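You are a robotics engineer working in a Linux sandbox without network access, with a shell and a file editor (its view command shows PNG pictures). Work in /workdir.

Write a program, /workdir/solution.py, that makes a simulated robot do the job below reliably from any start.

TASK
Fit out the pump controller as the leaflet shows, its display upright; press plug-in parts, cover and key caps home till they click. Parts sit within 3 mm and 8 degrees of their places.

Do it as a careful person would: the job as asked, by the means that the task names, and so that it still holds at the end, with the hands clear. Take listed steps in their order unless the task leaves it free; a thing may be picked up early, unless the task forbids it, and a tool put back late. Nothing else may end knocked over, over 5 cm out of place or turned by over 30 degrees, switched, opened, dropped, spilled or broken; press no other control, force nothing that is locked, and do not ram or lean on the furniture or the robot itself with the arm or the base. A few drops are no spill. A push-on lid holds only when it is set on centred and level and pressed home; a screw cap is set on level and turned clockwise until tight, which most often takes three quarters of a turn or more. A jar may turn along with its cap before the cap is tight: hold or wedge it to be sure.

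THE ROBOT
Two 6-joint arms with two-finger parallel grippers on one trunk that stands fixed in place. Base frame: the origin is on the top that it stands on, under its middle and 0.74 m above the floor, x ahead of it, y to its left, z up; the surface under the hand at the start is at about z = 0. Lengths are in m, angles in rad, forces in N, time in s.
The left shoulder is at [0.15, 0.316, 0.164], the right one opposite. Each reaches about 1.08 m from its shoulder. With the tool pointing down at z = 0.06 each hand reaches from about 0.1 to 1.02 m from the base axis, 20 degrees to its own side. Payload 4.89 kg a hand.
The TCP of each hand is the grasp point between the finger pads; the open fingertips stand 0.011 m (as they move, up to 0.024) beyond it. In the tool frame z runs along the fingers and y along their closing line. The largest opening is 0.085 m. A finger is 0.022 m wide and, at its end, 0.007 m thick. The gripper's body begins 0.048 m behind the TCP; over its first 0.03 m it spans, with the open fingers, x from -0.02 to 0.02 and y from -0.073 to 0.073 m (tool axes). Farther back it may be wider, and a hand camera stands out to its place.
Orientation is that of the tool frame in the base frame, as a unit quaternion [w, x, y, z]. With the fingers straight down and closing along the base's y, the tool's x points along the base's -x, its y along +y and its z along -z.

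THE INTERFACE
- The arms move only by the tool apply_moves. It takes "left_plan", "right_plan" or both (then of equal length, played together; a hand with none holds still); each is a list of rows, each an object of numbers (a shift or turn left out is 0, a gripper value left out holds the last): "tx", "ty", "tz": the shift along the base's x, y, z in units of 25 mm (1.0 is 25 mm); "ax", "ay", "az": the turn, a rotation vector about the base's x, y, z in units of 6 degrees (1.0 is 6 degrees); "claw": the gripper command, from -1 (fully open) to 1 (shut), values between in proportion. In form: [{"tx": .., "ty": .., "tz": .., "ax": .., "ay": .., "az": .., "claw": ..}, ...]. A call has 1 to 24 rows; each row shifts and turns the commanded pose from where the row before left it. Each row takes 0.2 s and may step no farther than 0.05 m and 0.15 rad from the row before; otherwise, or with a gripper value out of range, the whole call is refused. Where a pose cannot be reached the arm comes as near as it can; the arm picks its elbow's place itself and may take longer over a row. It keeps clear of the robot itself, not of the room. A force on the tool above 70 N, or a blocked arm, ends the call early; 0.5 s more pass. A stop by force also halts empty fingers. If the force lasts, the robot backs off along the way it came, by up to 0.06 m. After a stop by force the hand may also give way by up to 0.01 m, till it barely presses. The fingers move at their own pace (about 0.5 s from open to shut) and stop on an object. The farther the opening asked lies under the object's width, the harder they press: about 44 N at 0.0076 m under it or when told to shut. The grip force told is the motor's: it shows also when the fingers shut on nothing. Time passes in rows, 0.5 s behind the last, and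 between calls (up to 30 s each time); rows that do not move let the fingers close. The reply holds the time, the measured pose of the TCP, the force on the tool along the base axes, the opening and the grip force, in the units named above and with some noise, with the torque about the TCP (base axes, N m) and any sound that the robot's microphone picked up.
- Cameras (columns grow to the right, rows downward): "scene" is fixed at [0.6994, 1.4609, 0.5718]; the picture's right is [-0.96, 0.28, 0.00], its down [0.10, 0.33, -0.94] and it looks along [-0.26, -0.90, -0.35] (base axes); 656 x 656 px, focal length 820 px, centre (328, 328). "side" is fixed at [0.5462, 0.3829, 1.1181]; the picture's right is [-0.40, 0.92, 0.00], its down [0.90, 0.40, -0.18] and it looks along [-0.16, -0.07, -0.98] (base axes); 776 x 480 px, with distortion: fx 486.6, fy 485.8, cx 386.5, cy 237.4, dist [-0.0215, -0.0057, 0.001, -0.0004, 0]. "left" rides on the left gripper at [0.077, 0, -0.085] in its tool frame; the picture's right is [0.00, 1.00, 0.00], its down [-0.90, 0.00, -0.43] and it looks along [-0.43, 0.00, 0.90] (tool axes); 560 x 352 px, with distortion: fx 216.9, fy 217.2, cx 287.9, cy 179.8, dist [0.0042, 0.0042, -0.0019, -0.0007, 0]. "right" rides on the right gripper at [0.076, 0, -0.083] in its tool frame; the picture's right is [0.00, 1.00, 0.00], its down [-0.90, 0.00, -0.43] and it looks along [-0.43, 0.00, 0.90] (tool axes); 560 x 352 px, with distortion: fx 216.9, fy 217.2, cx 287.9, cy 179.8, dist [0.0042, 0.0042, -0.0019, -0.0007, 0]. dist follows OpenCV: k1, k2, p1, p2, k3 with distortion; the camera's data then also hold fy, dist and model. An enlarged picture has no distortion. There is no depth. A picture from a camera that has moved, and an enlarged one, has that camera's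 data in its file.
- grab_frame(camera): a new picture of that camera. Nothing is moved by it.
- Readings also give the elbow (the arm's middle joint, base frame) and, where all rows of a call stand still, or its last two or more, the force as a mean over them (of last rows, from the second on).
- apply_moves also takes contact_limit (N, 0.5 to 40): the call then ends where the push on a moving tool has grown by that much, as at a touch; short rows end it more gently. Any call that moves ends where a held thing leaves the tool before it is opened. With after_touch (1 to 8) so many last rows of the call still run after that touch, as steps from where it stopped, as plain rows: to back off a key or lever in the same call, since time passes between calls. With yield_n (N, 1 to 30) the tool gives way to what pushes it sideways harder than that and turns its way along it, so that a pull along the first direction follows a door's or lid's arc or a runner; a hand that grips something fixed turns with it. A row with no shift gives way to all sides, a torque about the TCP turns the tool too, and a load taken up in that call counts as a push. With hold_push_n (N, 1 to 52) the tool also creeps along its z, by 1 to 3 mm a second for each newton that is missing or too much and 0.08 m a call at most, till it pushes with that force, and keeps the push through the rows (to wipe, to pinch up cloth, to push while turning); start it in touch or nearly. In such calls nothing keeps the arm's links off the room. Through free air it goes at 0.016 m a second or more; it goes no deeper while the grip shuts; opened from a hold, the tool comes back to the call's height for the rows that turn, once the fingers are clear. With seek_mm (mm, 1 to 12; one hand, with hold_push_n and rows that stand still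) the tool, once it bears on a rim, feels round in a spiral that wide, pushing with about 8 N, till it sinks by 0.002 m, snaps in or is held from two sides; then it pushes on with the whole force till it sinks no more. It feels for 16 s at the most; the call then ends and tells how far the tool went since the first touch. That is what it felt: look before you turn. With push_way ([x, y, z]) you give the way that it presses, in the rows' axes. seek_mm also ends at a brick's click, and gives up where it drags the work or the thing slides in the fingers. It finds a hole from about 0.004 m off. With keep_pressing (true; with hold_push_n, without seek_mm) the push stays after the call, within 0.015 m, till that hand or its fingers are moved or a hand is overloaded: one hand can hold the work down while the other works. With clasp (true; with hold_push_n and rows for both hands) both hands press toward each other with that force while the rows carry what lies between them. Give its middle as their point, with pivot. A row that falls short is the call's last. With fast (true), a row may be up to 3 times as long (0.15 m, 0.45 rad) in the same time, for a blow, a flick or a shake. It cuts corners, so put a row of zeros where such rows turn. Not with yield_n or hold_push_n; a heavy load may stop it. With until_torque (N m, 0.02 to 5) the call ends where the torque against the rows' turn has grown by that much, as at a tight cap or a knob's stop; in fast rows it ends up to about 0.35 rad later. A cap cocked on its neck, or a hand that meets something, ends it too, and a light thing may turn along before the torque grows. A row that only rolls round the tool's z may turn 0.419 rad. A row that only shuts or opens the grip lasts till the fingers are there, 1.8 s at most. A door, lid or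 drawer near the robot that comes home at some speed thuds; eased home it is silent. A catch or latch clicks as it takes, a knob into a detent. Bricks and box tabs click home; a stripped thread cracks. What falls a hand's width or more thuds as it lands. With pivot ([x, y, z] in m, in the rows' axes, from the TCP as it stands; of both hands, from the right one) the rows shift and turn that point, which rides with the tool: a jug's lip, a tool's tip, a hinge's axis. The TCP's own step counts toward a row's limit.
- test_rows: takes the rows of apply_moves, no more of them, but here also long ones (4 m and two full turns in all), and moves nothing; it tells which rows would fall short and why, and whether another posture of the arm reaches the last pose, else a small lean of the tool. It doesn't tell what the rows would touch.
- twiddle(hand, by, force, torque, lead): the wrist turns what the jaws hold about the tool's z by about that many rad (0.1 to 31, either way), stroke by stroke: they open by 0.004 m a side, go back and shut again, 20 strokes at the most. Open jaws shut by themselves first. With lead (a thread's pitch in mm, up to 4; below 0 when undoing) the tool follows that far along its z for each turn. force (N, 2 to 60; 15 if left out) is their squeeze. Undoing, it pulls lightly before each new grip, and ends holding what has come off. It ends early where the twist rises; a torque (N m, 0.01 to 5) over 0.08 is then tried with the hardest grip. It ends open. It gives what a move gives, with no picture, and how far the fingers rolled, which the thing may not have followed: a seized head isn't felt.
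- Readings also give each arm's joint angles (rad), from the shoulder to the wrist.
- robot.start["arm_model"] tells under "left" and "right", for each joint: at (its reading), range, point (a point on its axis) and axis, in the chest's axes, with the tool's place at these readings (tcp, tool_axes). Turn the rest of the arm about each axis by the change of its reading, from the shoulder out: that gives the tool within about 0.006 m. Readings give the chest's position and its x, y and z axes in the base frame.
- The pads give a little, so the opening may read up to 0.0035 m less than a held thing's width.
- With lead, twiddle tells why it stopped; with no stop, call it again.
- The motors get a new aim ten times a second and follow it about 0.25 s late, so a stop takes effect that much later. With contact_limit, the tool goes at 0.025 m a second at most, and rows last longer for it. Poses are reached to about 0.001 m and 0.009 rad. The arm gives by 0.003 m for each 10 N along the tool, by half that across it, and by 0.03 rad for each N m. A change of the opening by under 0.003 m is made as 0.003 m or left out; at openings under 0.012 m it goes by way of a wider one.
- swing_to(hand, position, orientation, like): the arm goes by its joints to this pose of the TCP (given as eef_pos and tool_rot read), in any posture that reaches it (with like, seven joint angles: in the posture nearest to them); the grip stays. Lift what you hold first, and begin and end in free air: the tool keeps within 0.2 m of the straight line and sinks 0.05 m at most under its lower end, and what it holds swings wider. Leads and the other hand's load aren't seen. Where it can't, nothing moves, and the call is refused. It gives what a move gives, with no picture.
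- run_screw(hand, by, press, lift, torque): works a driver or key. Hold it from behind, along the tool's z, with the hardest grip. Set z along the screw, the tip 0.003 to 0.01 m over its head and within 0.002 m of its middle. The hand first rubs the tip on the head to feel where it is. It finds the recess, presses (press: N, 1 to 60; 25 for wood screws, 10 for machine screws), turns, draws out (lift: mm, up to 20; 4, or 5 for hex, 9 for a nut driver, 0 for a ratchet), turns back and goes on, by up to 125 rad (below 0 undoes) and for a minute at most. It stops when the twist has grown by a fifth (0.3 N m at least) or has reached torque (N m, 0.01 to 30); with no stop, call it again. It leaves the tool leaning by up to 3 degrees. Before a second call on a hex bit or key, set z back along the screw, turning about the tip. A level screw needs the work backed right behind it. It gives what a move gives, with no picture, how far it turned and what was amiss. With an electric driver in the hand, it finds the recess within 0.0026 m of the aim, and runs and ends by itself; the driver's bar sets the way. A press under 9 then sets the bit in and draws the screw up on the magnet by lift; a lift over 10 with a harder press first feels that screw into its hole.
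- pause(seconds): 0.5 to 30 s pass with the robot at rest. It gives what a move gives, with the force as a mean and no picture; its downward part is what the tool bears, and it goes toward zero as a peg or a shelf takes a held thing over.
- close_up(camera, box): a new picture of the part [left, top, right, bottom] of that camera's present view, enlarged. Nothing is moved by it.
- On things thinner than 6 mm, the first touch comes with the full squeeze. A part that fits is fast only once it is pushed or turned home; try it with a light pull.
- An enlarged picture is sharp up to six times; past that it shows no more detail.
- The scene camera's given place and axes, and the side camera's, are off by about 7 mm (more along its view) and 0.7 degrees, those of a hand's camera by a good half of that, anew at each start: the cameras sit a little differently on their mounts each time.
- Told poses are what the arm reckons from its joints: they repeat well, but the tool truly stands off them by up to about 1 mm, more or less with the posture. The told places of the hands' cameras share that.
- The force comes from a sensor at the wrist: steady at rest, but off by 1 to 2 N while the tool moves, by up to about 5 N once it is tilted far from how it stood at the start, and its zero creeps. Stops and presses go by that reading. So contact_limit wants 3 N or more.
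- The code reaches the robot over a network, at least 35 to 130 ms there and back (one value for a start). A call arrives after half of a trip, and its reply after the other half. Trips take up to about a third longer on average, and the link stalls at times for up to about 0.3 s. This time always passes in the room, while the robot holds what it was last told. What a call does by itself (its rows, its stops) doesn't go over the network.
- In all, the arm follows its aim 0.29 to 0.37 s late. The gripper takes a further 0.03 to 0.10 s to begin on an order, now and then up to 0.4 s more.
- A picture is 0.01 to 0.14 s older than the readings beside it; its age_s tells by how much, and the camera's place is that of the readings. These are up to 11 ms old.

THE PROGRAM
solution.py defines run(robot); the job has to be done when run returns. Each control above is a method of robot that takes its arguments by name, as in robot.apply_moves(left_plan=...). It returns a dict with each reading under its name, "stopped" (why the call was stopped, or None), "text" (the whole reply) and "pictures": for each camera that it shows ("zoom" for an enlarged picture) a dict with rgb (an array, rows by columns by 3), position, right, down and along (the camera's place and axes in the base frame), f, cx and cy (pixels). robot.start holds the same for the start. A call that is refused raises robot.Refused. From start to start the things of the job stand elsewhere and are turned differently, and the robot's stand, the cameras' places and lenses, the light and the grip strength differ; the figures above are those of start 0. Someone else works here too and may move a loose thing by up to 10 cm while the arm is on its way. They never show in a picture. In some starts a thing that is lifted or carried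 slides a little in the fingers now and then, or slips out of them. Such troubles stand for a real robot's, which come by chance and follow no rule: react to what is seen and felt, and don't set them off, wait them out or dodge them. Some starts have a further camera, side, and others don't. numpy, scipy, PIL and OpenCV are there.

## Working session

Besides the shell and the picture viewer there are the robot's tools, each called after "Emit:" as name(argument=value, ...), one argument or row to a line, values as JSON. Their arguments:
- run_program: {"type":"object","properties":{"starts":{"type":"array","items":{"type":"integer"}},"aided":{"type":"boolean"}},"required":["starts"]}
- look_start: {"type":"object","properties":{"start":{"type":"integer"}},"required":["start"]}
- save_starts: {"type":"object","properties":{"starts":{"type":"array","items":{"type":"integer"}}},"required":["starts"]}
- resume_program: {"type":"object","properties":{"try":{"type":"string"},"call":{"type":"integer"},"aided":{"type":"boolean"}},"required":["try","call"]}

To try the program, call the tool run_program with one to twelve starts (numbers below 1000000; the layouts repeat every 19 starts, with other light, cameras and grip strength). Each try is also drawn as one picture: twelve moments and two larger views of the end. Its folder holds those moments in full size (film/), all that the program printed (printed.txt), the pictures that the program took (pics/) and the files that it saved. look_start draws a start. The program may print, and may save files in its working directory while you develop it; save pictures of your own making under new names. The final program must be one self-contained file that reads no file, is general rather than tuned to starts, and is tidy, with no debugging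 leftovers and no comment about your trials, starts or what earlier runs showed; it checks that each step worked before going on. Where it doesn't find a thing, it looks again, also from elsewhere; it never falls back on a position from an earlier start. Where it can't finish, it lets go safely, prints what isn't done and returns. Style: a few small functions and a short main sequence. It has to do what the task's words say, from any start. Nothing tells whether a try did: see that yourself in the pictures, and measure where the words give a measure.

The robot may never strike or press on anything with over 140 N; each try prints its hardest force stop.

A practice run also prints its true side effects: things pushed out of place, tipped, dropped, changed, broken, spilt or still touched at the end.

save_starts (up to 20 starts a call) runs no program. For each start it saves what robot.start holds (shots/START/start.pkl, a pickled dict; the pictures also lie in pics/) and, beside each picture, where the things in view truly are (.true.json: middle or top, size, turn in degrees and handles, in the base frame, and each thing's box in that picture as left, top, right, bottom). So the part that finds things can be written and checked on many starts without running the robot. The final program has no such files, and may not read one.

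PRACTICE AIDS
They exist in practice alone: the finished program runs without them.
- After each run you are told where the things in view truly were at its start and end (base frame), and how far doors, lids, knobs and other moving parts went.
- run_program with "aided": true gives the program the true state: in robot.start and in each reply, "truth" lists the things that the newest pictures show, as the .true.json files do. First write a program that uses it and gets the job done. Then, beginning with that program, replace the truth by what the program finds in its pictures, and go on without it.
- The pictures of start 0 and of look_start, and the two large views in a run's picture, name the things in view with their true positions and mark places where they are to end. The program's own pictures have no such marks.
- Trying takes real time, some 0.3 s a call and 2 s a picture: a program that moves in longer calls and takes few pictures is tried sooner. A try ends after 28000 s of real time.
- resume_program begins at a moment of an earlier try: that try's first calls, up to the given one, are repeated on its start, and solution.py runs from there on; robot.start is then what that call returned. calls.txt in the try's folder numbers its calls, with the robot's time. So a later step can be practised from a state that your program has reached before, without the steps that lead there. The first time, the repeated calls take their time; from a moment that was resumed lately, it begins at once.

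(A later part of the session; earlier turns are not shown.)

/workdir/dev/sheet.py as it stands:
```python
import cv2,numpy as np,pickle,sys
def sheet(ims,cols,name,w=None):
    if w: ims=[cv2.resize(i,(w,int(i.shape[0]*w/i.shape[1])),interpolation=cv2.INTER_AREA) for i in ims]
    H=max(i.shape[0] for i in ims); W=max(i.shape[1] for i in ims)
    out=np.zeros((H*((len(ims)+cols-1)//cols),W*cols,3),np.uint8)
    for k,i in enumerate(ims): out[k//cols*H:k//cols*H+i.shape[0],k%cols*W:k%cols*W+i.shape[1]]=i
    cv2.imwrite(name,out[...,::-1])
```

Emit:
run_program(
  starts=[300,301,302,303,306,309],
)

```text
start 300: the program ran to its end; ended at 2954 s after 2171 calls; force stops 0; side effects: none; picture: runs/036_start300/film.png
truly, at the start (base frame, m): white capacitor middle [0.23, 0.23, 0.028], turned 175.0 degrees; green terminal plug middle [0.407, 0.543, 0.007], turned -52.0 degrees; orange terminal plug middle [0.515, 0.315, 0.007], turned 22.0 degrees; grey terminal plug middle [0.618, 0.254, 0.007], turned 53.0 degrees; black relay middle [0.666, 0.508, 0.007], turned -96.0 degrees; purple flow module middle [0.293, 0.342, 0.006], turned 5.0 degrees; blue relay middle [0.722, 0.447, 0.007], turned -149.0 degrees; red fuse middle [0.659, 0.303, 0.006], turned 41.0 degrees; yellow fuse middle [0.232, 0.36, 0.006], turned -69.0 degrees; display module middle [0.516, 0.151, 0.017], turned 85.0 degrees; controller cover middle [0.338, -0.123, 0.027], turned -18.0 degrees; red key cap middle [0.152, 0.171, 0.006], turned -137.0 degrees; yellow key cap middle [0.412, 0.045, 0.006], turned -34.0 degrees; white key cap middle [0.251, 0.294, 0.006], turned -53.0 degrees; black key cap middle [0.182, -0.032, 0.006], turned 140.0 degrees; black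 parts holder middle [0.566, 0.389, 0.007], turned -135.0 degrees
truly, at the end (base frame, m): white capacitor middle [0.406, 0.23, 0.048], turned 33.0 degrees; green terminal plug middle [0.477, 0.255, 0.036], turned 45.0 degrees; orange terminal plug middle [0.454, 0.278, 0.036], turned 45.0 degrees; grey terminal plug middle [0.432, 0.3, 0.036], turned 45.0 degrees; black relay middle [0.453, 0.233, 0.038], turned 45.0 degrees; purple flow module middle [0.431, 0.255, 0.035], turned 45.0 degrees; blue relay middle [0.409, 0.276, 0.035], turned 45.0 degrees; red fuse middle [0.434, 0.202, 0.034], turned 44.0 degrees; yellow fuse middle [0.38, 0.259, 0.034], turned 45.0 degrees; display module middle [0.386, 0.176, 0.038], turned -135.0 degrees; controller cover middle [0.406, 0.23, 0.055], turned -135.0 degrees; red key cap middle [0.367, 0.239, 0.057], turned 52.0 degrees; yellow key cap middle [0.354, 0.226, 0.057], turned 56.0 degrees; white key cap middle [0.342, 0.214, 0.057], turned -57.0 degrees; black key cap middle [0.329, 0.201, 0.057], turned 61.0 degrees; controller housing middle [0.411, 0.235, 0.03], turned -135.0 degrees
Trouble with the grey plug: test.
Trouble with the grey plug: test.
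Trouble with the orange plug: test.
Trouble with the orange plug: test.
Trouble with the flow module: test.
Trouble with the red fuse: test.
Trouble with the capacitor: test.
Trouble with the capacitor: test.
Trouble with the display: test.
Trouble with the cover: test.
Trouble with the black key cap: test.
Trouble with the white key cap: test.
Trouble with the white key cap: test.
Trouble with the yellow key cap: test.
Trouble with the yellow key cap: test.
Trouble with the red key cap: test.
Trouble with the red key cap: test.
end 2954.3 2171 427

start 301: the program ran to its end; ended at 2246 s after 1611 calls; force stops 0; side effects: none; picture: runs/036_start301/film.png
truly, at the start (base frame, m): white capacitor middle [0.359, 0.053, 0.028], turned 93.0 degrees; green terminal plug middle [0.583, 0.212, 0.007], turned 146.0 degrees; orange terminal plug middle [0.689, 0.322, 0.007], turned -76.0 degrees; grey terminal plug middle [0.468, 0.097, 0.007], turned 105.0 degrees; black relay middle [0.431, 0.434, 0.007], turned -48.0 degrees; purple flow module middle [0.614, 0.26, 0.006], turned -88.0 degrees; blue relay middle [0.46, 0.155, 0.007], turned 108.0 degrees; red fuse middle [0.354, 0.427, 0.006], turned -137.0 degrees; yellow fuse middle [0.312, 0.305, 0.006], turned 10.0 degrees; display module middle [0.182, 0.163, 0.018], turned -41.0 degrees; controller cover middle [0.265, -0.068, 0.027], turned -155.0 degrees; red key cap middle [0.243, 0.268, 0.006], turned -16.0 degrees; yellow key cap middle [0.514, 0.174, 0.006], turned -115.0 degrees; white key cap middle [0.088, 0.139, 0.006], turned -127.0 degrees; black key cap middle [0.223, 0.222, 0.006], turned -57.0 degrees; controller leaflet middle [0.642, 0.06, 0.133], turned -136.0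 degrees
truly, at the end (base frame, m): white capacitor middle [0.407, 0.23, 0.048], turned 108.0 degrees; green terminal plug middle [0.478, 0.255, 0.036], turned 45.0 degrees; orange terminal plug middle [0.455, 0.278, 0.036], turned 45.0 degrees; grey terminal plug middle [0.433, 0.3, 0.036], turned -136.0 degrees; black relay middle [0.453, 0.233, 0.038], turned 45.0 degrees; purple flow module middle [0.431, 0.255, 0.035], turned 45.0 degrees; blue relay middle [0.409, 0.277, 0.035], turned 45.0 degrees; red fuse middle [0.434, 0.203, 0.034], turned -135.0 degrees; yellow fuse middle [0.381, 0.259, 0.033], turned 44.0 degrees; display module middle [0.387, 0.176, 0.038], turned -135.0 degrees; controller cover middle [0.407, 0.23, 0.055], turned -135.0 degrees; red key cap middle [0.368, 0.239, 0.057], turned 132.0 degrees; yellow key cap middle [0.355, 0.227, 0.057], turned 151.0 degrees; white key cap middle [0.342, 0.214, 0.057], turned 29.0 degrees; black key cap middle [0.329, 0.201, 0.057], turned -86.0 degrees; controller housing middle [0.412, 0.235, 0.03], turned -135.0 degrees
Trouble with the blue relay: test.
Trouble with the black relay: test.
Trouble with the black relay: test.
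Trouble with the yellow fuse: test.
Trouble with the yellow fuse: test.
Trouble with the red fuse: test.
Trouble with the red fuse: test.
Trouble with the white key cap: test.
Trouble with the red key cap: test.
Trouble with the red key cap: test.
end 2246.2 1611 306

start 302: the program ran to its end; ended at 2453 s after 1681 calls; force stops 0; side effects: none; picture: runs/036_start302/film.png
truly, at the start (base frame, m): white capacitor middle [0.229, 0.284, 0.028], turned -139.0 degrees; green terminal plug middle [0.615, 0.532, 0.007], turned -86.0 degrees; orange terminal plug middle [0.612, 0.272, 0.007], turned -73.0 degrees; grey terminal plug middle [0.358, 0.466, 0.007], turned -173.0 degrees; black relay middle [0.397, 0.504, 0.007], turned -70.0 degrees; purple flow module middle [0.556, 0.198, 0.006], turned -6.0 degrees; blue relay middle [0.502, 0.114, 0.007], turned 107.0 degrees; red fuse middle [0.248, 0.235, 0.006], turned -30.0 degrees; yellow fuse middle [0.671, 0.302, 0.006], turned -33.0 degrees; display module middle [0.379, 0.381, 0.017], turned -172.0 degrees; controller cover middle [0.38, -0.055, 0.027], turned 51.0 degrees; red key cap middle [0.23, 0.377, 0.006], turned 27.0 degrees; yellow key cap middle [0.332, 0.297, 0.006], turned 38.0 degrees; white key cap middle [0.437, 0.112, 0.006], turned -86.0 degrees; black key cap middle [0.079, 0.269, 0.006], turned 19.0 degrees; black parts holder middle [0.566, 0.389, 0.007], turned -135.0 degrees
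truly, at the end (base frame, m): white capacitor middle [0.407, 0.23, 0.048], turned -142.0 degrees; green terminal plug middle [0.478, 0.256, 0.036], turned 47.0 degrees; orange terminal plug middle [0.453, 0.279, 0.036], turned 46.0 degrees; grey terminal plug middle [0.431, 0.301, 0.036], turned -134.0 degrees; black relay middle [0.453, 0.234, 0.038], turned -134.0 degrees; purple flow module middle [0.431, 0.255, 0.035], turned 46.0 degrees; blue relay middle [0.409, 0.277, 0.035], turned -133.0 degrees; red fuse middle [0.435, 0.203, 0.034], turned -134.0 degrees; yellow fuse middle [0.38, 0.259, 0.034], turned 46.0 degrees; display module middle [0.388, 0.176, 0.038], turned -133.0 degrees; controller cover middle [0.407, 0.23, 0.055], turned -134.0 degrees; red key cap middle [0.368, 0.238, 0.057], turned 132.0 degrees; yellow key cap middle [0.355, 0.225, 0.057], turned 167.0 degrees; white key cap middle [0.343, 0.212, 0.057], turned -33.0 degrees; controller housing middle [0.412, 0.236, 0.03], turned -134.0 degrees; grey parts holder middle [0.212, 0.092, 0.007], turned -135.0 degrees
Trouble with the orange plug: test.
Trouble with the blue relay: test.
Trouble with the blue relay: test.
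Trouble with the flow module: test.
Trouble with the flow module: test.
Trouble with the red fuse: test.
Trouble with the red fuse: test.
Trouble with the capacitor: test.
Trouble with the black key cap: test.
Trouble with the black key cap: test.
Trouble with the yellow key cap: test.
Trouble with the yellow key cap: test.
Trouble with the red key cap: test.
Trouble with the red key cap: test.
end 2452.7 1681 313

start 303: the program ran to its end; ended at 2751 s after 1871 calls; force stops 0; side effects: none; picture: runs/036_start303/film.png
truly, at the start (base frame, m): white capacitor middle [0.383, 0.062, 0.028], turned 148.0 degrees; green terminal plug middle [0.556, 0.234, 0.007], turned -54.0 degrees; orange terminal plug middle [0.246, 0.305, 0.007], turned 61.0 degrees; grey terminal plug middle [0.544, 0.154, 0.007], turned -39.0 degrees; black relay middle [0.671, 0.5, 0.007], turned -173.0 degrees; purple flow module middle [0.738, 0.33, 0.006], turned -108.0 degrees; blue relay middle [0.618, 0.279, 0.007], turned -118.0 degrees; red fuse middle [0.417, 0.44, 0.006], turned -43.0 degrees; yellow fuse middle [0.705, 0.422, 0.006], turned 162.0 degrees; display module middle [0.43, 0.09, 0.017], turned 148.0 degrees; controller cover middle [0.339, -0.134, 0.027], turned -77.0 degrees; red key cap middle [0.085, 0.056, 0.006], turned 128.0 degrees; yellow key cap middle [0.173, 0.219, 0.006], turned 126.0 degrees; white key cap middle [0.131, 0.131, 0.006], turned 41.0 degrees; black key cap middle [0.283, 0.25, 0.006], turned 55.0 degrees; controller leaflet middle [0.679, 0.075, 0.133], turned -132.0 degrees
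truly, at the end (base frame, m): white capacitor middle [0.406, 0.23, 0.048], turned 172.0 degrees; green terminal plug middle [0.478, 0.253, 0.036], turned 44.0 degrees; orange terminal plug middle [0.455, 0.277, 0.036], turned -136.0 degrees; grey terminal plug middle [0.433, 0.3, 0.036], turned 44.0 degrees; black relay middle [0.453, 0.232, 0.038], turned -137.0 degrees; purple flow module middle [0.431, 0.254, 0.035], turned 44.0 degrees; blue relay middle [0.41, 0.276, 0.035], turned -136.0 degrees; red fuse middle [0.433, 0.202, 0.034], turned 43.0 degrees; yellow fuse middle [0.381, 0.259, 0.034], turned -136.0 degrees; display module middle [0.386, 0.177, 0.038], turned -137.0 degrees; controller cover middle [0.406, 0.23, 0.055], turned -136.0 degrees; red key cap middle [0.367, 0.24, 0.057], turned -166.0 degrees; yellow key cap middle [0.355, 0.227, 0.057], turned 23.0 degrees; white key cap middle [0.342, 0.215, 0.057], turned -180.0 degrees; black key cap middle [0.329, 0.202, 0.057], turned -55.0 degrees; controller housing middle [0.412, 0.235, 0.03], turned -136.0 degrees
Trouble with the green plug: it does not lie as expected.
Trouble with the blue relay: test.
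Trouble with the blue relay: test.
Trouble with the yellow fuse: test.
Trouble with the red fuse: test.
Trouble with the red fuse: test.
Trouble with the white key cap: test.
Trouble with the red key cap: test.
Trouble with the red key cap: test.
end 2750.9 1871 571

start 306: the program ran to its end; ended at 2855 s after 1940 calls; force stops 0; side effects: none; picture: runs/036_start306/film.png
truly, at the start (base frame, m): white capacitor middle [0.172, -0.304, 0.028], turned -40.0 degrees; green terminal plug middle [0.2, 0.013, 0.007], turned -108.0 degrees; orange terminal plug middle [0.211, -0.159, 0.007], turned -130.0 degrees; grey terminal plug middle [0.54, -0.09, 0.007], turned -55.0 degrees; black relay middle [0.485, -0.194, 0.007], turned -103.0 degrees; purple flow module middle [0.489, -0.373, 0.006], turned 177.0 degrees; blue relay middle [0.375, 0.077, 0.007], turned -1.0 degrees; red fuse middle [0.543, -0.163, 0.006], turned -85.0 degrees; yellow fuse middle [0.211, -0.215, 0.006], turned -57.0 degrees; display module middle [0.504, -0.272, 0.017], turned 134.0 degrees; controller cover middle [0.618, -0.462, 0.027], turned -15.0 degrees; red key cap middle [0.458, -0.41, 0.006], turned -105.0 degrees; yellow key cap middle [0.213, -0.36, 0.006], turned 114.0 degrees; white key cap middle [0.267, -0.318, 0.006], turned -125.0 degrees; black key cap middle [0.249, -0.413, 0.006], turned -167.0 degrees; controller leaflet middle [0.678, -0.133, 0.133], turned -87.0 degrees
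truly, at the end (base frame, m): white capacitor middle [0.375, -0.3, 0.048], turned -101.0 degrees; green terminal plug middle [0.408, -0.232, 0.036], turned 90.0 degrees; orange terminal plug middle [0.375, -0.231, 0.036], turned -90.0 degrees; grey terminal plug middle [0.344, -0.231, 0.036], turned -90.0 degrees; black relay middle [0.406, -0.265, 0.038], turned 90.0 degrees; purple flow module middle [0.375, -0.265, 0.035], turned -91.0 degrees; blue relay middle [0.344, -0.264, 0.035], turned 90.0 degrees; red fuse middle [0.414, -0.3, 0.034], turned -90.0 degrees; yellow fuse middle [0.336, -0.298, 0.034], turned -90.0 degrees; display module middle [0.399, -0.352, 0.038], turned -90.0 degrees; controller cover middle [0.375, -0.3, 0.055], turned -90.0 degrees; red key cap middle [0.341, -0.32, 0.057], turned 35.0 degrees; yellow key cap middle [0.341, -0.338, 0.057], turned 131.0 degrees; white key cap middle [0.341, -0.356, 0.057], turned -18.0 degrees; black key cap middle [0.341, -0.374, 0.057], turned -137.0 degrees; controller housing middle [0.375, -0.292, 0.03], turned -90.0 degrees
Trouble with the orange plug: test.
Trouble with the blue relay: the fingers missed it.
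Trouble with the blue relay: it has slid in the fingers.
Trouble with the blue relay: test.
Trouble with the flow module: test.
Trouble with the flow module: test.
Trouble with the black relay: test.
Trouble with the yellow fuse: test.
Trouble with the yellow fuse: test.
Trouble with the display: test.
Trouble with the display: test.
Trouble with the white key cap: test.
Trouble with the white key cap: test.
Trouble with the yellow key cap: test.
Trouble with the yellow key cap: test.
Trouble with the red key cap: test.
Trouble with the red key cap: test.
end 2854.9 1940 446

start 309: the program ran to its end; ended at 9242 s after 6029 calls; force stops 0; side effects: none; picture: runs/036_start309/film.png
truly, at the start (base frame, m): white capacitor middle [0.307, 0.365, 0.028], turned 9.0 degrees; green terminal plug middle [0.561, 0.249, 0.007], turned 119.0 degrees; orange terminal plug middle [0.37, 0.414, 0.007], turned -150.0 degrees; grey terminal plug middle [0.479, 0.477, 0.007], turned 170.0 degrees; black relay middle [0.696, 0.42, 0.007], turned -56.0 degrees; purple flow module middle [0.689, 0.354, 0.006], turned -8.0 degrees; blue relay middle [0.514, 0.143, 0.007], turned 169.0 degrees; red fuse middle [0.574, 0.191, 0.006], turned -3.0 degrees; yellow fuse middle [0.683, 0.287, 0.006], turned -17.0 degrees; display module middle [0.456, -0.083, 0.017], turned 75.0 degrees; controller cover middle [0.297, -0.034, 0.027], turned -135.0 degrees; red key cap middle [0.123, 0.192, 0.006], turned 55.0 degrees; yellow key cap middle [0.455, 0.091, 0.006], turned -177.0 degrees; white key cap middle [0.405, 0.024, 0.006], turned 61.0 degrees; black key cap middle [0.155, 0.164, 0.006], turned 27.0 degrees; controller leaflet middle [0.697, 0.104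, 0.133], turned -137.0 degrees
truly, at the end (base frame, m): white capacitor middle [0.407, 0.229, 0.048], turned -27.0 degrees; green terminal plug middle [0.477, 0.255, 0.036], turned -135.0 degrees; orange terminal plug middle [0.454, 0.278, 0.036], turned 45.0 degrees; grey terminal plug middle [0.432, 0.3, 0.036], turned -135.0 degrees; black relay middle [0.575, 0.391, 0.021], turned 64.0 degrees; purple flow module middle [0.431, 0.254, 0.035], turned 46.0 degrees; blue relay middle [0.409, 0.276, 0.035], turned -134.0 degrees; red fuse middle [0.434, 0.202, 0.034], turned 45.0 degrees; yellow fuse middle [0.38, 0.258, 0.034], turned -135.0 degrees; display module middle [0.387, 0.176, 0.038], turned -134.0 degrees; controller cover middle [0.406, 0.23, 0.055], turned -135.0 degrees; red key cap middle [0.367, 0.239, 0.057], turned -103.0 degrees; yellow key cap middle [0.355, 0.226, 0.057], turned 0.0 degrees; white key cap middle [0.342, 0.213, 0.057], turned 120.0 degrees; black key cap middle [0.329, 0.2, 0.057], turned 137.0 degrees; controller housing middle [0.412, 0.235, 0.03], turned -135.0 degrees
Trouble with the orange plug: test.
Trouble with the orange plug: test.
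Trouble with the green plug: test.
Trouble with the blue relay: test.
Trouble with the blue relay: stopped in row 15 (left hand): the held thing left the tool; the commanded pose is now the measured one.
Trouble with the blue relay: test.
Trouble with the black relay: test.
Trouble with the black relay: it is nowhere to be seen.
Trouble with the black relay: it is nowhere to be seen.
Trouble with the black relay: it is nowhere to be seen.
Trouble with the black relay: it is nowhere to be seen.
Trouble with the black relay: it is nowhere to be seen.
Trouble with the black relay: it does not lie as expected.
GAVE UP black relay
Trouble with the yellow fuse: test.
Trouble with the yellow fuse: test.
Trouble with the black key cap: test.
Trouble with the white key cap: test.
Trouble with the white key cap: it is nowhere to be seen.
Trouble with the red key cap: test.
Trouble with the red key cap: test.
end 9241.8 6029 4417
```

```bash
cd /workdir && grep -n "black relay" runs/036_start309/log.txt | cut -c1-220 | head -70; grep -n "white key cap" runs/036_start309/log.txt | grep -v identify | cut -c1-220 | head -30; cat dev/show.py
```

```text
30:[152|119] identify #28 OK [('display', 0.97), ('black relay', 0.51), ('capacitor', 0.49), ('black key cap', 0.49)] (456.4,-84.1,-0.0) +z off=0.0 yaw=165.6 2.1s
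31:[152|120] identify #29 OK [('capacitor', 0.93), ('grey plug', 0.55), ('black relay', 0.51), ('black key cap', 0.47), ('white key cap', 0.47)] (306.8,365.5,0.0) +z off=0.0 yaw=0.2 2.2s
32:[152|121] identify #30 no [('black relay', 0.24), ('black key cap', 0.23)] (135.7,622.7,-0.0) +z off=0.0 yaw=135.0 0.7s
33:[152|122] identify #31 no [('black key cap', 0.46), ('black relay', 0.33)] (370.1,413.0,-0.0) +z off=0.0 yaw=75.0 0.8s
34:[152|123] identify #32 no [('black relay', 0.48), ('black key cap', 0.47)] (550.9,191.9,7.0) +x off=0.0 yaw=-0.9 0.9s
44:[152|133] identify #42 OK [('black key cap', 0.82), ('black relay', 0.46)] (165.5,169.9,6.0) +x off=0.0 yaw=-153.2 0.9s
46:[171|137] identify #44 OK [('black relay', 0.98)] (706.3,406.4,7.0) +x off=0.0 yaw=124.1 0.5s
92:[376|296] identify #81 OK [('display', 0.95), ('black relay', 0.49), ('capacitor', 0.49), ('black key cap', 0.43)] (456.1,-84.1,-0.0) +z off=0.0 yaw=165.5 1.6s
93:[376|297] identify #82 OK [('capacitor', 0.94), ('black relay', 0.48), ('black key cap', 0.47), ('white key cap', 0.47)] (306.8,365.7,0.0) +z off=0.0 yaw=-112.3 1.5s
94:[376|298] identify #83 no [('black key cap', 0.33), ('black relay', 0.31)] (139.7,636.6,6.0) +x off=0.0 yaw=-135.4 0.6s
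95:[376|299] identify #84 no [('black key cap', 0.36), ('black relay', 0.28)] (45.8,574.3,6.0) +x off=0.0 yaw=-45.0 0.6s
96:[376|300] identify #85 no [('black relay', 0.55), ('black key cap', 0.52)] (417.1,377.4,-0.0) +z off=0.0 yaw=-127.6 0.8s
102:[376|306] identify #91 OK [('black key cap', 0.8), ('black relay', 0.45)] (165.2,169.9,6.0) +x off=0.0 yaw=-153.1 0.7s
106:[391|312] identify #95 OK [('black relay', 0.99)] (706.9,406.6,7.0) +x off=0.0 yaw=124.2 0.4s
188:[817|621] identify #152 OK [('black relay', 0.99), ('black key cap', 0.59), ('capacitor', 0.48), ('display', 0.46)] (706.4,406.9,7.0) +x off=0.0 yaw=124.2 1.7s
249:[1081|823] locate black relay left True ['#200', '#201'] [0.96, 0.69] (705.9,406.7,7.0) +x off=0.0 yaw=124.9 moved [-0.4, -0.2, 0.0] [-0.0, -0.0, 0.7]
250:[1081|823] seating_plan black relay left False 0.0s
251:[1102|834] take black relay left #202 a=0.91 seen [0.8, -1.0, -0.1] [0.0, 0.0, -0.5] width 28.8/29/41 tool (692.2,427.8,51.6) -z off=35.2 yaw=124.6 held [0.0, -0.1, -0.7] [0.2, 0.2, 0.2]
252:[1107|837] TESTDROP black relay (-262.8,-55.0,80.7) +z off=48.5 yaw=160.7 w 0.0
254:[1115|845] locate black relay left False ['#203', '#204'] [0.15, 0.12] (554.2,454.3,80.7) +z off=48.5 yaw=25.6 moved [0.0, 0.0, 0.0] [0.0, 0.0, 0.0]
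256:[1122|849] identify #206 no [('black relay', 0.34)] (1001.1,507.6,6.5) +x off=1.0 yaw=-164.2 2.1s
257:[1122|850] identify #207 no [('black relay', 0.23)] (122.0,660.6,6.7) +x off=0.8 yaw=-45.3 1.0s
258:[1122|851] identify #208 no [('black relay', 0.2)] (177.1,679.4,14.3) +y off=1.0 yaw=44.3 1.1s
259:[1122|852] identify #209 no [('black relay', 0.43)] (125.0,864.2,6.7) -x off=2.0 yaw=-21.1 1.6s
260:[1122|853] identify #210 no [('black relay', 0.4)] (597.6,431.4,37.7) -z off=5.4 yaw=-136.5 1.7s
261:[1122|854] identify #211 no [('black relay', 0.36)] (629.0,385.1,19.1) +x off=3.5 yaw=44.9 2.4s
262:[1122|855] identify #212 no [('black relay', 0.36)] (547.6,464.6,11.7) +z off=1.8 yaw=-43.0 2.8s
263:[1122|856] identify #213 no [('black relay', 0.43)] (467.3,390.0,26.4) +y off=4.9 yaw=34.6 2.1s
264:[1122|857] identify #214 no [('black relay', 0.5)] (573.3,319.9,24.4) -y off=2.8 yaw=-141.8 2.7s
266:[1143|861] identify #216 no [('black relay', 0.48)] (442.2,107.0,14.9) -y off=4.0 yaw=7.5 1.9s
267:[1143|862] identify #217 no [('black relay', 0.62)] (610.2,410.8,19.4) +y off=1.6 yaw=135.4 1.7s
268:[1143|863] identify #218 no [('black relay', 0.47)] (254.5,106.2,11.1) +x off=2.7 yaw=-45.2 1.2s
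269:[1143|864] identify #219 no [('black relay', 0.73)] (572.9,474.0,11.3) +z off=1.5 yaw=-134.9 2.0s
270:[1143|865] identify #220 no [('black relay', 0.3)] (493.1,406.6,11.3) +z off=2.9 yaw=135.2 2.3s
271:[1143|866] identify #221 no [('black relay', 0.31)] (555.9,321.3,19.1) +x off=1.2 yaw=-45.7 1.1s
272:[1143|867] identify #222 no [('black relay', 0.72)] (651.5,395.5,11.3) +z off=1.5 yaw=45.1 1.8s
274:[1163|872] identify #224 no [('black relay', 0.33)] (954.3,819.2,-0.5) +z off=2.4 yaw=-135.6 1.3s
275:[1163|873] identify #225 no [('black relay', 0.23)] (895.5,877.2,-0.1) +z off=2.3 yaw=45.0 1.1s
276:[1163|874] identify #226 no [('black relay', 0.47)] (455.3,98.2,0.3) +z off=1.3 yaw=91.0 2.0s
277:[1163|875] identify #227 no [('black relay', 0.44)] (590.4,424.0,18.5) -y off=0.7 yaw=44.0 1.6s
278:[1163|876] identify #228 no [('black relay', 0.62)] (552.1,476.6,11.7) +z off=3.7 yaw=-43.5 1.6s
279:[1163|877] identify #229 no [('black relay', 0.36)] (575.0,320.9,18.0) +x off=0.7 yaw=-132.9 1.7s
280:[1163|878] identify #230 no [('black relay', 0.57)] (465.1,393.5,26.9) +y off=6.0 yaw=44.4 2.5s
281:[1163|879] identify #231 no [('black relay', 0.54)] (627.0,387.2,24.6) +y off=5.0 yaw=42.0 1.5s
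283:[1180|883] identify #233 no [('black relay', 0.22)] (87.7,580.3,6.8) -x off=2.1 yaw=43.9 1.1s
284:[1180|884] identify #234 no [('black relay', 0.3)] (241.8,747.2,33.3) -z off=6.2 yaw=-42.8 2.2s
285:[1180|885] identify #235 no [('black relay', 0.49)] (167.3,676.7,0.0) +z off=6.0 yaw=-136.0 1.9s
286:[1180|886] identify #236 no [('black relay', 0.49)] (577.5,444.5,18.7) +y off=7.5 yaw=-45.4 1.7s
287:[1180|887] identify #237 no [('black relay', 0.7)] (646.4,401.9,11.6) +z off=5.2 yaw=45.0 2.7s
288:[1180|888] identify #238 OK [('black relay', 0.8)] (558.4,479.8,11.3) +z off=3.4 yaw=135.0 1.9s
289:[1199|895] locate black relay left False ['#239', '#240'] [0.29, 0.09] (558.1,479.4,11.3) +z off=5.9 yaw=134.9 moved [0.0, 0.0, 0.0] [0.0, 0.0, 0.0]
291:[1208|899] identify #242 OK [('black key cap', 0.89), ('black relay', 0.55), ('capacitor', 0.54), ('display', 0.44)] (167.0,170.1,6.2) +x off=0.2 yaw=-152.7 4.4s
292:[1208|900] identify #243 no [('black relay', 0.46), ('display', 0.44), ('capacitor', 0.33)] (590.3,423.5,11.4) +x off=2.0 yaw=44.8 3.6s
293:[1208|901] identify #244 no [('black relay', 0.42), ('display', 0.39), ('capacitor', 0.27)] (254.8,106.3,17.5) +y off=3.6 yaw=-43.4 3.4s
294:[1208|902] identify #245 no [('black relay', 0.61), ('display', 0.47), ('capacitor', 0.45)] (207.1,50.2,3.2) +z off=3.7 yaw=47.7 4.7s
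295:[1208|903] identify #246 no [('display', 0.39), ('black relay', 0.38), ('capacitor', 0.32)] (623.6,384.6,11.0) +z off=1.3 yaw=45.7 3.5s
296:[1208|904] identify #247 no [('display', 0.62), ('black relay', 0.47), ('capacitor', 0.33)] (557.5,327.0,25.2) -x off=3.7 yaw=-133.6 3.6s
297:[1208|905] identify #248 no [('black relay', 0.71), ('display', 0.66), ('capacitor', 0.47)] (474.2,396.2,11.5) +z off=1.9 yaw=-44.5 3.9s
298:[1208|906] identify #249 no [('display', 0.48), ('black relay', 0.45), ('capacitor', 0.4)] (280.1,-61.6,47.3) -x off=8.3 yaw=-46.9 3.8s
299:[1208|907] identify #250 no [('black relay', 0.59), ('display', 0.46), ('capacitor', 0.39)] (198.4,43.4,36.9) -z off=2.3 yaw=46.9 3.6s
300:[1208|908] identify #251 no [('capacitor', 0.5), ('black relay', 0.49), ('display', 0.37)] (210.1,-57.9,41.9) +x off=1.6 yaw=45.9 3.6s
301:[1208|909] identify #252 no [('black relay', 0.34), ('capacitor', 0.29), ('display', 0.22)] (271.6,-93.1,36.5) -x off=1.1 yaw=-45.5 3.1s
302:[1208|910] identify #253 no [('capacitor', 0.54), ('display', 0.5), ('black relay', 0.45)] (309.3,72.5,43.7) +x off=0.2 yaw=-63.5 3.9s
303:[1208|911] identify #254 no [('capacitor', 0.52), ('display', 0.43), ('black relay', 0.26)] (393.9,12.5,42.2) +x off=0.0 yaw=-134.7 3.3s
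304:[1208|912] identify #255 no [('black relay', 0.47), ('display', 0.45), ('capacitor', 0.38)] (591.2,429.1,4.8) +z off=1.9 yaw=45.7 3.1s
305:[1208|913] identify #256 no [('black relay', 0.41), ('display', 0.36), ('capacitor', 0.29)] (255.1,106.0,17.3) +y off=5.2 yaw=-45.0 3.3s
306:[1208|914] identify #257 no [('black relay', 0.59), ('display', 0.49), ('capacitor', 0.42)] (206.3,50.0,2.9) +z off=3.0 yaw=47.8 4.6s
307:[1208|915] identify #258 no [('display', 0.38), ('black relay', 0.38), ('capacitor', 0.33)] (623.8,384.5,11.0) +z off=1.2 yaw=45.8 2.9s
308:[1208|916] identify #259 no [('display', 0.66), ('black relay', 0.48), ('capacitor', 0.34)] (558.6,326.1,25.2) -x off=2.8 yaw=-135.1 3.3s
309:[1208|917] identify #260 no [('black relay', 0.7), ('display', 0.7), ('capacitor', 0.45)] (473.9,395.8,11.4) +z off=0.0 yaw=-44.5 4.0s
2218:[7385|4581] locate white key cap left True ['#2266', '#2267'] [0.83, 0.81] (411.7,35.7,6.0) +x off=0.0 yaw=-118.9 moved [0.0, 0.9, -0.0] [0.0, -0.0, -0.2]
2219:[7385|4581] seating_plan white key cap left False 0.0s
2220:[7398|4592] take white key cap left #2268 a=0.97 seen [0.1, 0.9, 0.1] [-0.0, 0.0, 0.5] width 12.4/12/24 tool (402.3,14.7,55.9) -z off=34.9 yaw=-118.7 held [1.2, 0.1, 0.6] [-0.0, -0.1, -0.3]
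2223:[7416|4602] put white key cap (407.7,10.1,-0.3) +z off=0.1 yaw=-90.1
2224:[7424|4609] locate white key cap left True ['#2270', '#2271'] [0.87, 0.91] (407.6,9.8,0.0) +z off=0.0 yaw=14.9 moved [-0.1, -0.3, 0.3] [0.1, 0.0, 105.0]
2225:[7437|4620] take white key cap left #2272 a=0.94 seen [0.2, 0.1, 0.0] [-0.0, -0.0, 0.0] width 12.4/12/24 tool (407.5,8.6,69.4) -z off=0.3 yaw=150.0 held [0.1, 0.0, 0.2] [-0.2, -0.2, 0.0]
2226:[7441|4623] TESTDROP white key cap (63.3,-15.3,95.5) +z off=0.4 yaw=-142.2 w 0.0
2227:[7449|4630] locate white key cap left False ['#2273', '#2274'] [0.49, 0.18] (350.3,196.0,95.5) +z off=0.4 yaw=82.8 moved [0.0, 0.0, 0.0] [0.0, 0.0, 0.0]
2245:[7480|4658] locate white key cap left False ['#2292', '#2293'] [0.42, 0.42] (378.9,115.7,31.0) -z off=11.9 yaw=-97.2 moved [0.0, 0.0, 0.0] [0.0, 0.0, 0.0]
2256:[7509|4677] locate white key cap left False ['#2304', '#2305'] [0.41, 0.47] (324.6,209.5,83.2) -z off=13.0 yaw=-44.6 moved [0.0, 0.0, 0.0] [0.0, 0.0, 0.0]
2264:[7530|4693] locate white key cap left False ['#2313', '#2314'] [0.22, 0.04] (244.7,151.3,3.9) +z off=10.9 yaw=-81.6 moved [0.0, 0.0, 0.0] [0.0, 0.0, 0.0]
2276:[7558|4716] locate white key cap left False ['#2326', '#2327'] [0.63, 0.16] (448.3,105.9,23.2) -z off=34.4 yaw=-53.9 moved [0.0, 0.0, 0.0] [0.0, 0.0, 0.0]
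2299:[7610|4752] locate white key cap left False ['#2350', '#2351'] [0.28, 0.36] (521.1,252.2,30.8) -z off=4.0 yaw=83.2 moved [0.0, 0.0, 0.0] [0.0, 0.0, 0.0]
2439:[7818|4926] locate white key cap left False ['#2491', '#2492'] [0.23, 0.09] (503.5,247.7,64.5) +x off=14.0 yaw=-82.1 moved [0.0, 0.0, 0.0] [0.0, 0.0, 0.0]
2469:[7879|4971] locate white key cap right False ['#2522', '#2523'] [0.55, 0.21] (520.8,247.7,4.4) +z off=5.9 yaw=-20.1 moved [0.0, 0.0, 0.0] [0.0, 0.0, 0.0]
2472:[7907|4985] locate white key cap right False ['#2526', '#2527'] [0.16, 0.09] (369.1,118.7,3.7) +x off=11.3 yaw=-91.5 moved [0.0, 0.0, 0.0] [0.0, 0.0, 0.0]
2476:[7926|4998] locate white key cap right False ['#2531', '#2532'] [0.11, 0.11] (345.2,144.8,6.0) +x off=13.6 yaw=166.6 moved [0.0, 0.0, 0.0] [0.0, 0.0, 0.0]
2482:[7945|5012] locate white key cap right False ['#2538', '#2539'] [0.34, 0.21] (355.8,124.2,2.2) +z off=16.3 yaw=-46.0 moved [0.0, 0.0, 0.0] [0.0, 0.0, 0.0]
2494:[7969|5032] locate white key cap right False ['#2551', '#2552'] [0.52, 0.08] (381.1,102.4,31.4) -z off=4.1 yaw=119.9 moved [0.0, 0.0, 0.0] [0.0, 0.0, 0.0]
2515:[8006|5063] locate white key cap right False ['#2573', '#2574'] [0.45, 0.29] (398.8,119.0,5.8) +z off=21.4 yaw=149.6 moved [0.0, 0.0, 0.0] [0.0, 0.0, 0.0]
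2518:[8024|5074] locate white key cap right False ['#2577', '#2578'] [0.0, 0.01] (336.2,99.6,8.5) +x off=12.6 yaw=47.8 moved [0.0, 0.0, 0.0] [0.0, 0.0, 0.0]
2680:[8272|5297] locate white key cap left False ['#2742', '#2743'] [0.42, 0.25] (380.4,120.6,32.1) -z off=8.0 yaw=133.4 moved [0.0, 0.0, 0.0] [0.0, 0.0, 0.0]
2773:[8427|5418] locate white key cap left False ['#2836', '#2837'] [0.73, 0.53] (505.6,268.5,9.0) +x off=5.9 yaw=-44.3 moved [0.0, 0.0, 0.0] [0.0, 0.0, 0.0]
2783:[8454|5436] locate white key cap left False ['#2847', '#2848'] [0.19, 0.21] (150.4,63.7,27.9) -z off=18.6 yaw=-87.8 moved [0.0, 0.0, 0.0] [0.0, 0.0, 0.0]
2824:[8526|5493] locate white key cap left False ['#2889', '#2890'] [0.35, 0.23] (522.0,258.0,31.5) -z off=1.6 yaw=0.0 moved [0.0, 0.0, 0.0] [0.0, 0.0, 0.0]
2831:[8544|5508] locate white key cap left False ['#2897', '#2898'] [0.28, 0.21] (423.4,345.1,6.9) +z off=14.3 yaw=52.0 moved [0.0, 0.0, 0.0] [0.0, 0.0, 0.0]
2850:[8586|5538] locate white key cap left False ['#2917', '#2918'] [0.1, 0.33] (174.4,87.2,5.1) +z off=22.5 yaw=109.4 moved [0.0, 0.0, 0.0] [0.0, 0.0, 0.0]
2857:[8610|5554] locate white key cap left False ['#2925', '#2926'] [0.48, 0.25] (508.1,256.9,11.5) +x off=0.1 yaw=-19.1 moved [0.0, 0.0, 0.0] [0.0, 0.0, 0.0]
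2888:[8667|5601] locate white key cap right False ['#2957', '#2958'] [0.39, 0.24] (523.5,251.6,4.1) +z off=7.4 yaw=-24.0 moved [0.0, 0.0, 0.0] [0.0, 0.0, 0.0]
2891:[8688|5614] locate white key cap right False ['#2961', '#2962'] [0.11, 0.19] (368.4,91.8,6.2) +x off=0.8 yaw=85.4 moved [0.0, 0.0, 0.0] [0.0, 0.0, 0.0]
import sys,glob,cv2,os
sys.path.insert(0,os.path.dirname(__file__))
from sheet import sheet
# show.py RUN start:ids start:ids ... [cN]
ims=[]; cols=4
for arg in sys.argv[2:]:
    if arg[0]=='c': cols=int(arg[1:]); continue
    s,l=arg.split(':'); run=f'/workdir/runs/{int(sys.argv[1]):03d}_start{s}'; ids=[]
    for a in l.split(','):
        if '-' in a: x,y=map(int,a.split('-')); ids+=range(x,y+1)
        else: ids.append(int(a))
    ims+=[cv2.imread(f)[...,::-1] for i in ids for f in glob.glob(f'{run}/d{i:04d}.jpg')]
sheet(ims,cols,'/workdir/v/a.jpg',min(560,1500//cols))
```

```bash
cd /workdir && python3 dev/show.py 36 309:203-205,210,213,215,217,223,227,232,236,241 c3; grep -n "OK \[('black relay'" runs/036_start309/log.txt | cut -c1-200; grep -n "locate black relay\|take black relay" runs/036_start309/log.txt | cut -c1-200 | tail -32
```

```text
46:[171|137] identify #44 OK [('black relay', 0.98)] (706.3,406.4,7.0) +x off=0.0 yaw=124.1 0.5s
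106:[391|312] identify #95 OK [('black relay', 0.99)] (706.9,406.6,7.0) +x off=0.0 yaw=124.2 0.4s
188:[817|621] identify #152 OK [('black relay', 0.99), ('black key cap', 0.59), ('capacitor', 0.48), ('display', 0.46)] (706.4,406.9,7.0) +x off=0.0 yaw=124.2 1.7s
288:[1180|888] identify #238 OK [('black relay', 0.8)] (558.4,479.8,11.3) +z off=3.4 yaw=135.0 1.9s
325:[1335|956] identify #279 OK [('black relay', 0.83)] (454.9,235.3,58.9) -z off=6.1 yaw=-136.3 2.8s
340:[1383|983] identify #295 OK [('black relay', 0.82)] (463.3,190.4,47.0) -z off=5.3 yaw=135.2 1.6s
397:[1548|1080] identify #356 OK [('black relay', 0.83)] (568.0,478.4,11.4) +z off=0.8 yaw=-134.9 1.9s
416:[1607|1115] identify #377 OK [('black relay', 0.79)] (328.4,170.1,27.9) +y off=3.3 yaw=-45.4 2.8s
478:[1842|1237] identify #445 OK [('black relay', 0.75)] (334.6,220.1,35.4) +z off=2.2 yaw=-45.1 2.0s
496:[1884|1265] identify #464 OK [('black relay', 0.98)] (456.1,183.6,14.7) +z off=3.0 yaw=-44.9 1.4s
615:[2178|1460] identify #587 OK [('black relay', 0.79)] (454.8,235.4,58.1) -z off=6.0 yaw=-135.4 2.1s
724:[2484|1654] identify #705 OK [('black relay', 0.87)] (204.0,38.6,3.0) +z off=1.1 yaw=135.0 1.7s
735:[2515|1675] identify #717 OK [('black relay', 0.79)] (347.7,-67.6,0.3) +z off=9.2 yaw=134.4 2.1s
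839:[2872|1868] identify #830 OK [('black relay', 0.84)] (454.0,230.2,58.9) -z off=2.9 yaw=-134.2 1.7s
889:[2968|1936] identify #881 OK [('black relay', 0.84)] (339.1,164.8,15.1) +z off=0.3 yaw=45.0 2.3s
974:[3257|2089] identify #973 OK [('black relay', 0.79)] (454.5,235.6,59.0) -z off=5.9 yaw=-135.6 2.4s
999:[3323|2127] identify #999 OK [('black relay', 0.84)] (475.3,386.6,11.4) +z off=4.9 yaw=44.8 1.7s
1033:[3419|2182] identify #1035 OK [('black relay', 0.83)] (563.4,299.4,11.3) +z off=2.3 yaw=44.9 2.0s
1068:[3524|2243] identify #1073 OK [('black relay', 0.85)] (382.2,171.3,26.1) +z off=2.5 yaw=-44.9 2.1s
1140:[3774|2374] identify #1151 OK [('black relay', 0.91)] (454.5,230.1,59.2) -z off=4.2 yaw=-135.3 1.8s
1169:[3843|2417] identify #1181 OK [('black relay', 0.8)] (564.2,296.7,11.5) +z off=5.4 yaw=-135.3 1.7s
1255:[4149|2574] identify #1274 OK [('black relay', 0.78)] (390.1,180.2,59.2) -z off=3.0 yaw=-45.1 2.7s
1278:[4219|2616] identify #1299 OK [('black relay', 0.83)] (475.7,386.9,11.5) +z off=4.6 yaw=-134.8 1.8s
1311:[4310|2673] identify #1334 OK [('black relay', 0.75)] (575.5,296.2,44.7) -z off=0.4 yaw=135.1 1.9s
1312:[4310|2674] identify #1335 OK [('black relay', 0.86)] (463.3,191.4,46.7) -z off=5.3 yaw=135.1 2.2s
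1346:[4392|2728] identify #1371 OK [('black relay', 0.85)] (382.0,171.4,25.6) +z off=3.3 yaw=135.1 1.7s
1392:[4569|2823] identify #1423 OK [('black relay', 0.86)] (457.1,232.0,59.8) -z off=2.4 yaw=43.9 2.8s
1417:[4646|2867] identify #1450 OK [('black relay', 0.8)] (455.3,228.7,57.5) -z off=4.1 yaw=-135.0 2.9s
1509:[4889|3030] identify #1546 OK [('black relay', 0.79)] (455.9,236.1,60.1) -z off=5.5 yaw=-135.4 3.5s
1544:[4991|3094] identify #1584 OK [('black relay', 0.76)] (455.3,235.9,58.9) -z off=7.7 yaw=-134.8 2.9s
1617:[5242|3242] identify #1666 OK [('black relay', 0.88)] (203.5,38.3,3.1) +z off=0.9 yaw=-45.0 2.1s
1628:[5287|3269] identify #1679 OK [('black relay', 0.84)] (335.0,-82.4,14.8) +y off=9.4 yaw=44.6 2.7s
1668:[5386|3330] identify #1721 OK [('black relay', 0.85)] (382.0,171.1,25.8) +z off=3.3 yaw=135.1 1.8s
1712:[5562|3424] identify #1771 OK [('black relay', 0.95)] (455.1,184.2,13.3) +z off=4.9 yaw=134.6 2.3s
1722:[5595|3443] identify #1782 OK [('black relay', 0.77)] (334.7,219.1,29.7) +z off=5.6 yaw=-45.1 3.5s
1776:[5713|3517] identify #1837 OK [('black relay', 0.76)] (427.3,285.8,26.4) +z off=3.7 yaw=-13.8 2.9s
1802:[5786|3568] identify #1865 OK [('black relay', 0.9)] (455.1,236.2,59.8) -z off=7.6 yaw=-135.5 1.7s
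1853:[5981|3660] identify #1921 OK [('black relay', 0.75)] (455.9,236.0,60.0) -z off=5.5 yaw=-135.3 3.0s
1857:[6010|3673] identify #1926 OK [('black relay', 0.78)] (334.9,-84.0,15.6) +y off=9.2 yaw=44.6 3.0s
1877:[6054|3703] identify #1947 OK [('black relay', 0.83)] (475.5,386.5,11.4) +z off=4.4 yaw=-135.1 1.8s
1898:[6107|3740] identify #1970 OK [('black relay', 0.76)] (345.9,1.1,27.8) +z off=2.9 yaw=134.8 2.4s
1910:[6142|3757] identify #1982 OK [('black relay', 0.83)] (577.1,297.1,11.4) +z off=1.6 yaw=-44.9 1.6s
1939:[6223|3812] identify #2014 OK [('black relay', 0.83)] (381.5,170.3,26.1) +z off=2.3 yaw=-44.9 2.7s
1991:[6425|3916] identify #2072 OK [('black relay', 0.95)] (455.3,184.2,11.4) +z off=3.4 yaw=134.8 2.1s
2001:[6463|3934] identify #2083 OK [('black relay', 0.79)] (334.3,219.2,30.1) +z off=3.4 yaw=134.9 2.7s
2016:[6509|3960] identify #2099 OK [('black relay', 0.91)] (453.9,229.7,59.2) -z off=4.2 yaw=-134.7 2.7s
2108:[6826|4171] identify #2180 OK [('black relay', 0.88)] (390.6,180.1,25.7) +z off=3.2 yaw=134.6 2.0s
2618:[8151|5209] identify #2678 OK [('black relay', 0.76)] (378.5,172.1,56.7) +z off=0.4 yaw=-45.0 1.8s
2628:[8177|5227] identify #2689 OK [('black relay', 0.75)] (397.2,179.2,57.9) +z off=7.2 yaw=-41.7 2.0s
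3022:[9124|5945] identify #3081 OK [('black relay', 0.75)] (435.3,272.7,55.4) +z off=1.0 yaw=135.6 1.9s
3035:[9149|5962] identify #3094 OK [('black relay', 0.91)] (208.1,161.7,11.4) +z off=0.4 yaw=111.6 1.0s
1580:[5166|3189] locate black relay left False ['#1627', '#1628'] [0.49, 0.59] (455.4,233.4,55.4) -z off=10.7 yaw=-136.0 moved [0.0, 0.0, 0.0] [0.0, 0.0, 0.0]
1596:[5202|3215] locate black relay left False ['#1644', '#1645'] [0.13, 0.2] (477.3,385.8,11.1) +z off=3.7 yaw=-135.2 moved [0.0, 0.0, 0.0] [0.0, 0.0, 0.0]
1618:[5254|3249] locate black relay left False ['#1667', '#1668'] [0.45, 0.12] (203.5,38.3,2.1) +z off=0.9 yaw=-45.0 moved [0.0, 0.0, 0.0] [0.0, 0.0, 0.0]
1625:[5281|3264] locate black relay left False ['#1675', '#1676'] [0.19, 0.32] (446.3,174.5,16.7) +z off=19.7 yaw=-44.1 moved [0.0, 0.0, 0.0] [0.0, 0.0, 0.0]
1633:[5308|3280] locate black relay left False ['#1684', '#1685'] [0.04, 0.21] (455.9,186.9,15.6) +z off=26.4 yaw=134.7 moved [0.0, 0.0, 0.0] [0.0, 0.0, 0.0]
1660:[5379|3320] locate black relay left False ['#1712', '#1713'] [0.26, 0.14] (352.8,268.9,16.4) +z off=14.0 yaw=-45.9 moved [0.0, 0.0, 0.0] [0.0, 0.0, 0.0]
1670:[5407|3338] locate black relay left False ['#1723', '#1724'] [0.2, 0.26] (337.9,162.4,15.6) +z off=12.5 yaw=-134.7 moved [0.0, 0.0, 0.0] [0.0, 0.0, 0.0]
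1704:[5543|3408] locate black relay right False ['#1761', '#1762'] [0.1, 0.21] (558.6,295.0,14.1) +z off=33.2 yaw=-134.9 moved [0.0, 0.0, 0.0] [0.0, 0.0, 0.0]
1715:[5584|3433] locate black relay right False ['#1774', '#1775'] [0.24, 0.2] (338.7,21.6,30.8) +z off=10.1 yaw=-45.6 moved [0.0, 0.0, 0.0] [0.0, 0.0, 0.0]
1723:[5613|3450] locate black relay right False ['#1783', '#1784'] [0.38, 0.42] (332.1,216.5,31.2) +z off=20.2 yaw=-45.2 moved [0.0, 0.0, 0.0] [0.0, 0.0, 0.0]
1777:[5728|3524] locate black relay right False ['#1838', '#1839'] [0.31, 0.31] (425.5,278.0,28.5) +z off=30.7 yaw=-13.5 moved [0.0, 0.0, 0.0] [0.0, 0.0, 0.0]
1788:[5767|3549] locate black relay left False ['#1850', '#1851'] [0.3, 0.23] (207.7,54.9,-1.0) +z off=25.1 yaw=49.4 moved [0.0, 0.0, 0.0] [0.0, 0.0, 0.0]
1803:[5811|3576] locate black relay left False ['#1866', '#1867'] [0.35, 0.57] (454.5,235.4,57.4) -z off=7.8 yaw=-135.3 moved [0.0, 0.0, 0.0] [0.0, 0.0, 0.0]
1848:[5972|3653] locate black relay left False ['#1915', '#1916'] [0.29, 0.17] (209.6,54.5,-0.6) +z off=24.9 yaw=52.0 moved [0.0, 0.0, 0.0] [0.0, 0.0, 0.0]
1854:[5996|3667] locate black relay left False ['#1922', '#1923'] [0.32, 0.31] (455.1,235.0,57.9) -z off=5.9 yaw=-135.1 moved [0.0, 0.0, 0.0] [0.0, 0.0, 0.0]
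1862:[6031|3684] locate black relay left False ['#1931', '#1932'] [0.06, 0.14] (657.6,376.5,12.8) +z off=30.0 yaw=-45.1 moved [0.0, 0.0, 0.0] [0.0, 0.0, 0.0]
1878:[6072|3710] locate black relay left False ['#1948', '#1949'] [0.12, 0.11] (475.6,386.5,11.4) +z off=4.5 yaw=-135.0 moved [0.0, 0.0, 0.0] [0.0, 0.0, 0.0]
1887:[6100|3727] locate black relay left False ['#1958', '#1959'] [0.16, 0.29] (192.2,49.2,0.9) +z off=4.6 yaw=135.1 moved [0.0, 0.0, 0.0] [0.0, 0.0, 0.0]
1911:[6156|3764] locate black relay left False ['#1983', '#1984'] [0.12, 0.17] (576.8,296.8,11.6) +z off=2.2 yaw=-44.9 moved [0.0, 0.0, 0.0] [0.0, 0.0, 0.0]
1924:[6189|3787] locate black relay left False ['#1997', '#1998'] [0.08, 0.05] (69.5,111.5,14.8) +y off=5.9 yaw=64.0 moved [0.0, 0.0, 0.0] [0.0, 0.0, 0.0]
1932:[6215|3803] locate black relay left False ['#2006', '#2007'] [0.25, 0.18] (352.6,269.6,15.7) +z off=13.4 yaw=134.2 moved [0.0, 0.0, 0.0] [0.0, 0.0, 0.0]
1941:[6243|3820] locate black relay left False ['#2016', '#2017'] [0.2, 0.33] (339.9,163.0,15.1) +z off=16.3 yaw=47.3 moved [0.0, 0.0, 0.0] [0.0, 0.0, 0.0]
1949:[6270|3836] locate black relay left False ['#2025', '#2026'] [0.08, 0.09] (453.7,183.6,13.6) +z off=17.2 yaw=137.1 moved [0.0, 0.0, 0.0] [0.0, 0.0, 0.0]
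1964:[6332|3863] locate black relay right False ['#2041', '#2042'] [0.13, 0.04] (573.2,293.9,13.1) +z off=28.4 yaw=-45.0 moved [0.0, 0.0, 0.0] [0.0, 0.0, 0.0]
2002:[6482|3941] locate black relay right False ['#2084', '#2085'] [0.44, 0.45] (331.4,216.3,31.5) +z off=20.9 yaw=134.9 moved [0.0, 0.0, 0.0] [0.0, 0.0, 0.0]
2017:[6522|3967] locate black relay right False ['#2100', '#2101'] [0.44, 0.43] (454.0,229.7,56.9) -z off=3.7 yaw=-135.7 moved [0.0, 0.0, 0.0] [0.0, 0.0, 0.0]
2026:[6554|3984] locate black relay right True ['#2110', '#2111'] [0.73, 0.79] (343.7,160.4,17.0) +z off=32.8 yaw=48.5 moved [2.7, -1.0, 1.5] [-0.6, -15.2, 0.5]
2029:[6576|3993] locate black relay right True ['#2112', '#2113'] [0.66, 0.89] (343.6,158.7,16.6) +z off=32.6 yaw=49.4 moved [-0.0, -1.7, -0.4] [-3.6, -0.4, -0.5]
2110:[6845|4180] locate black relay left False ['#2182', '#2183'] [0.26, 0.33] (453.6,236.7,57.9) -z off=4.4 yaw=43.8 moved [0.0, 0.0, 0.0] [0.0, 0.0, 0.0]
2624:[8169|5221] locate black relay left False ['#2684', '#2685'] [0.38, 0.3] (378.5,172.1,56.9) +z off=0.6 yaw=-45.0 moved [0.0, 0.0, 0.0] [0.0, 0.0, 0.0]
2637:[8202|5242] locate black relay left False ['#2698', '#2699'] [0.27, 0.35] (399.1,179.9,59.1) +z off=5.7 yaw=-45.0 moved [0.0, 0.0, 0.0] [0.0, 0.0, 0.0]
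3036:[9163|5969] locate black relay left False ['#3095', '#3096'] [0.19, 0.26] (208.1,161.7,11.4) +z off=0.4 yaw=111.6 moved [0.0, 0.0, 0.0] [0.0, 0.0, 0.0]
```

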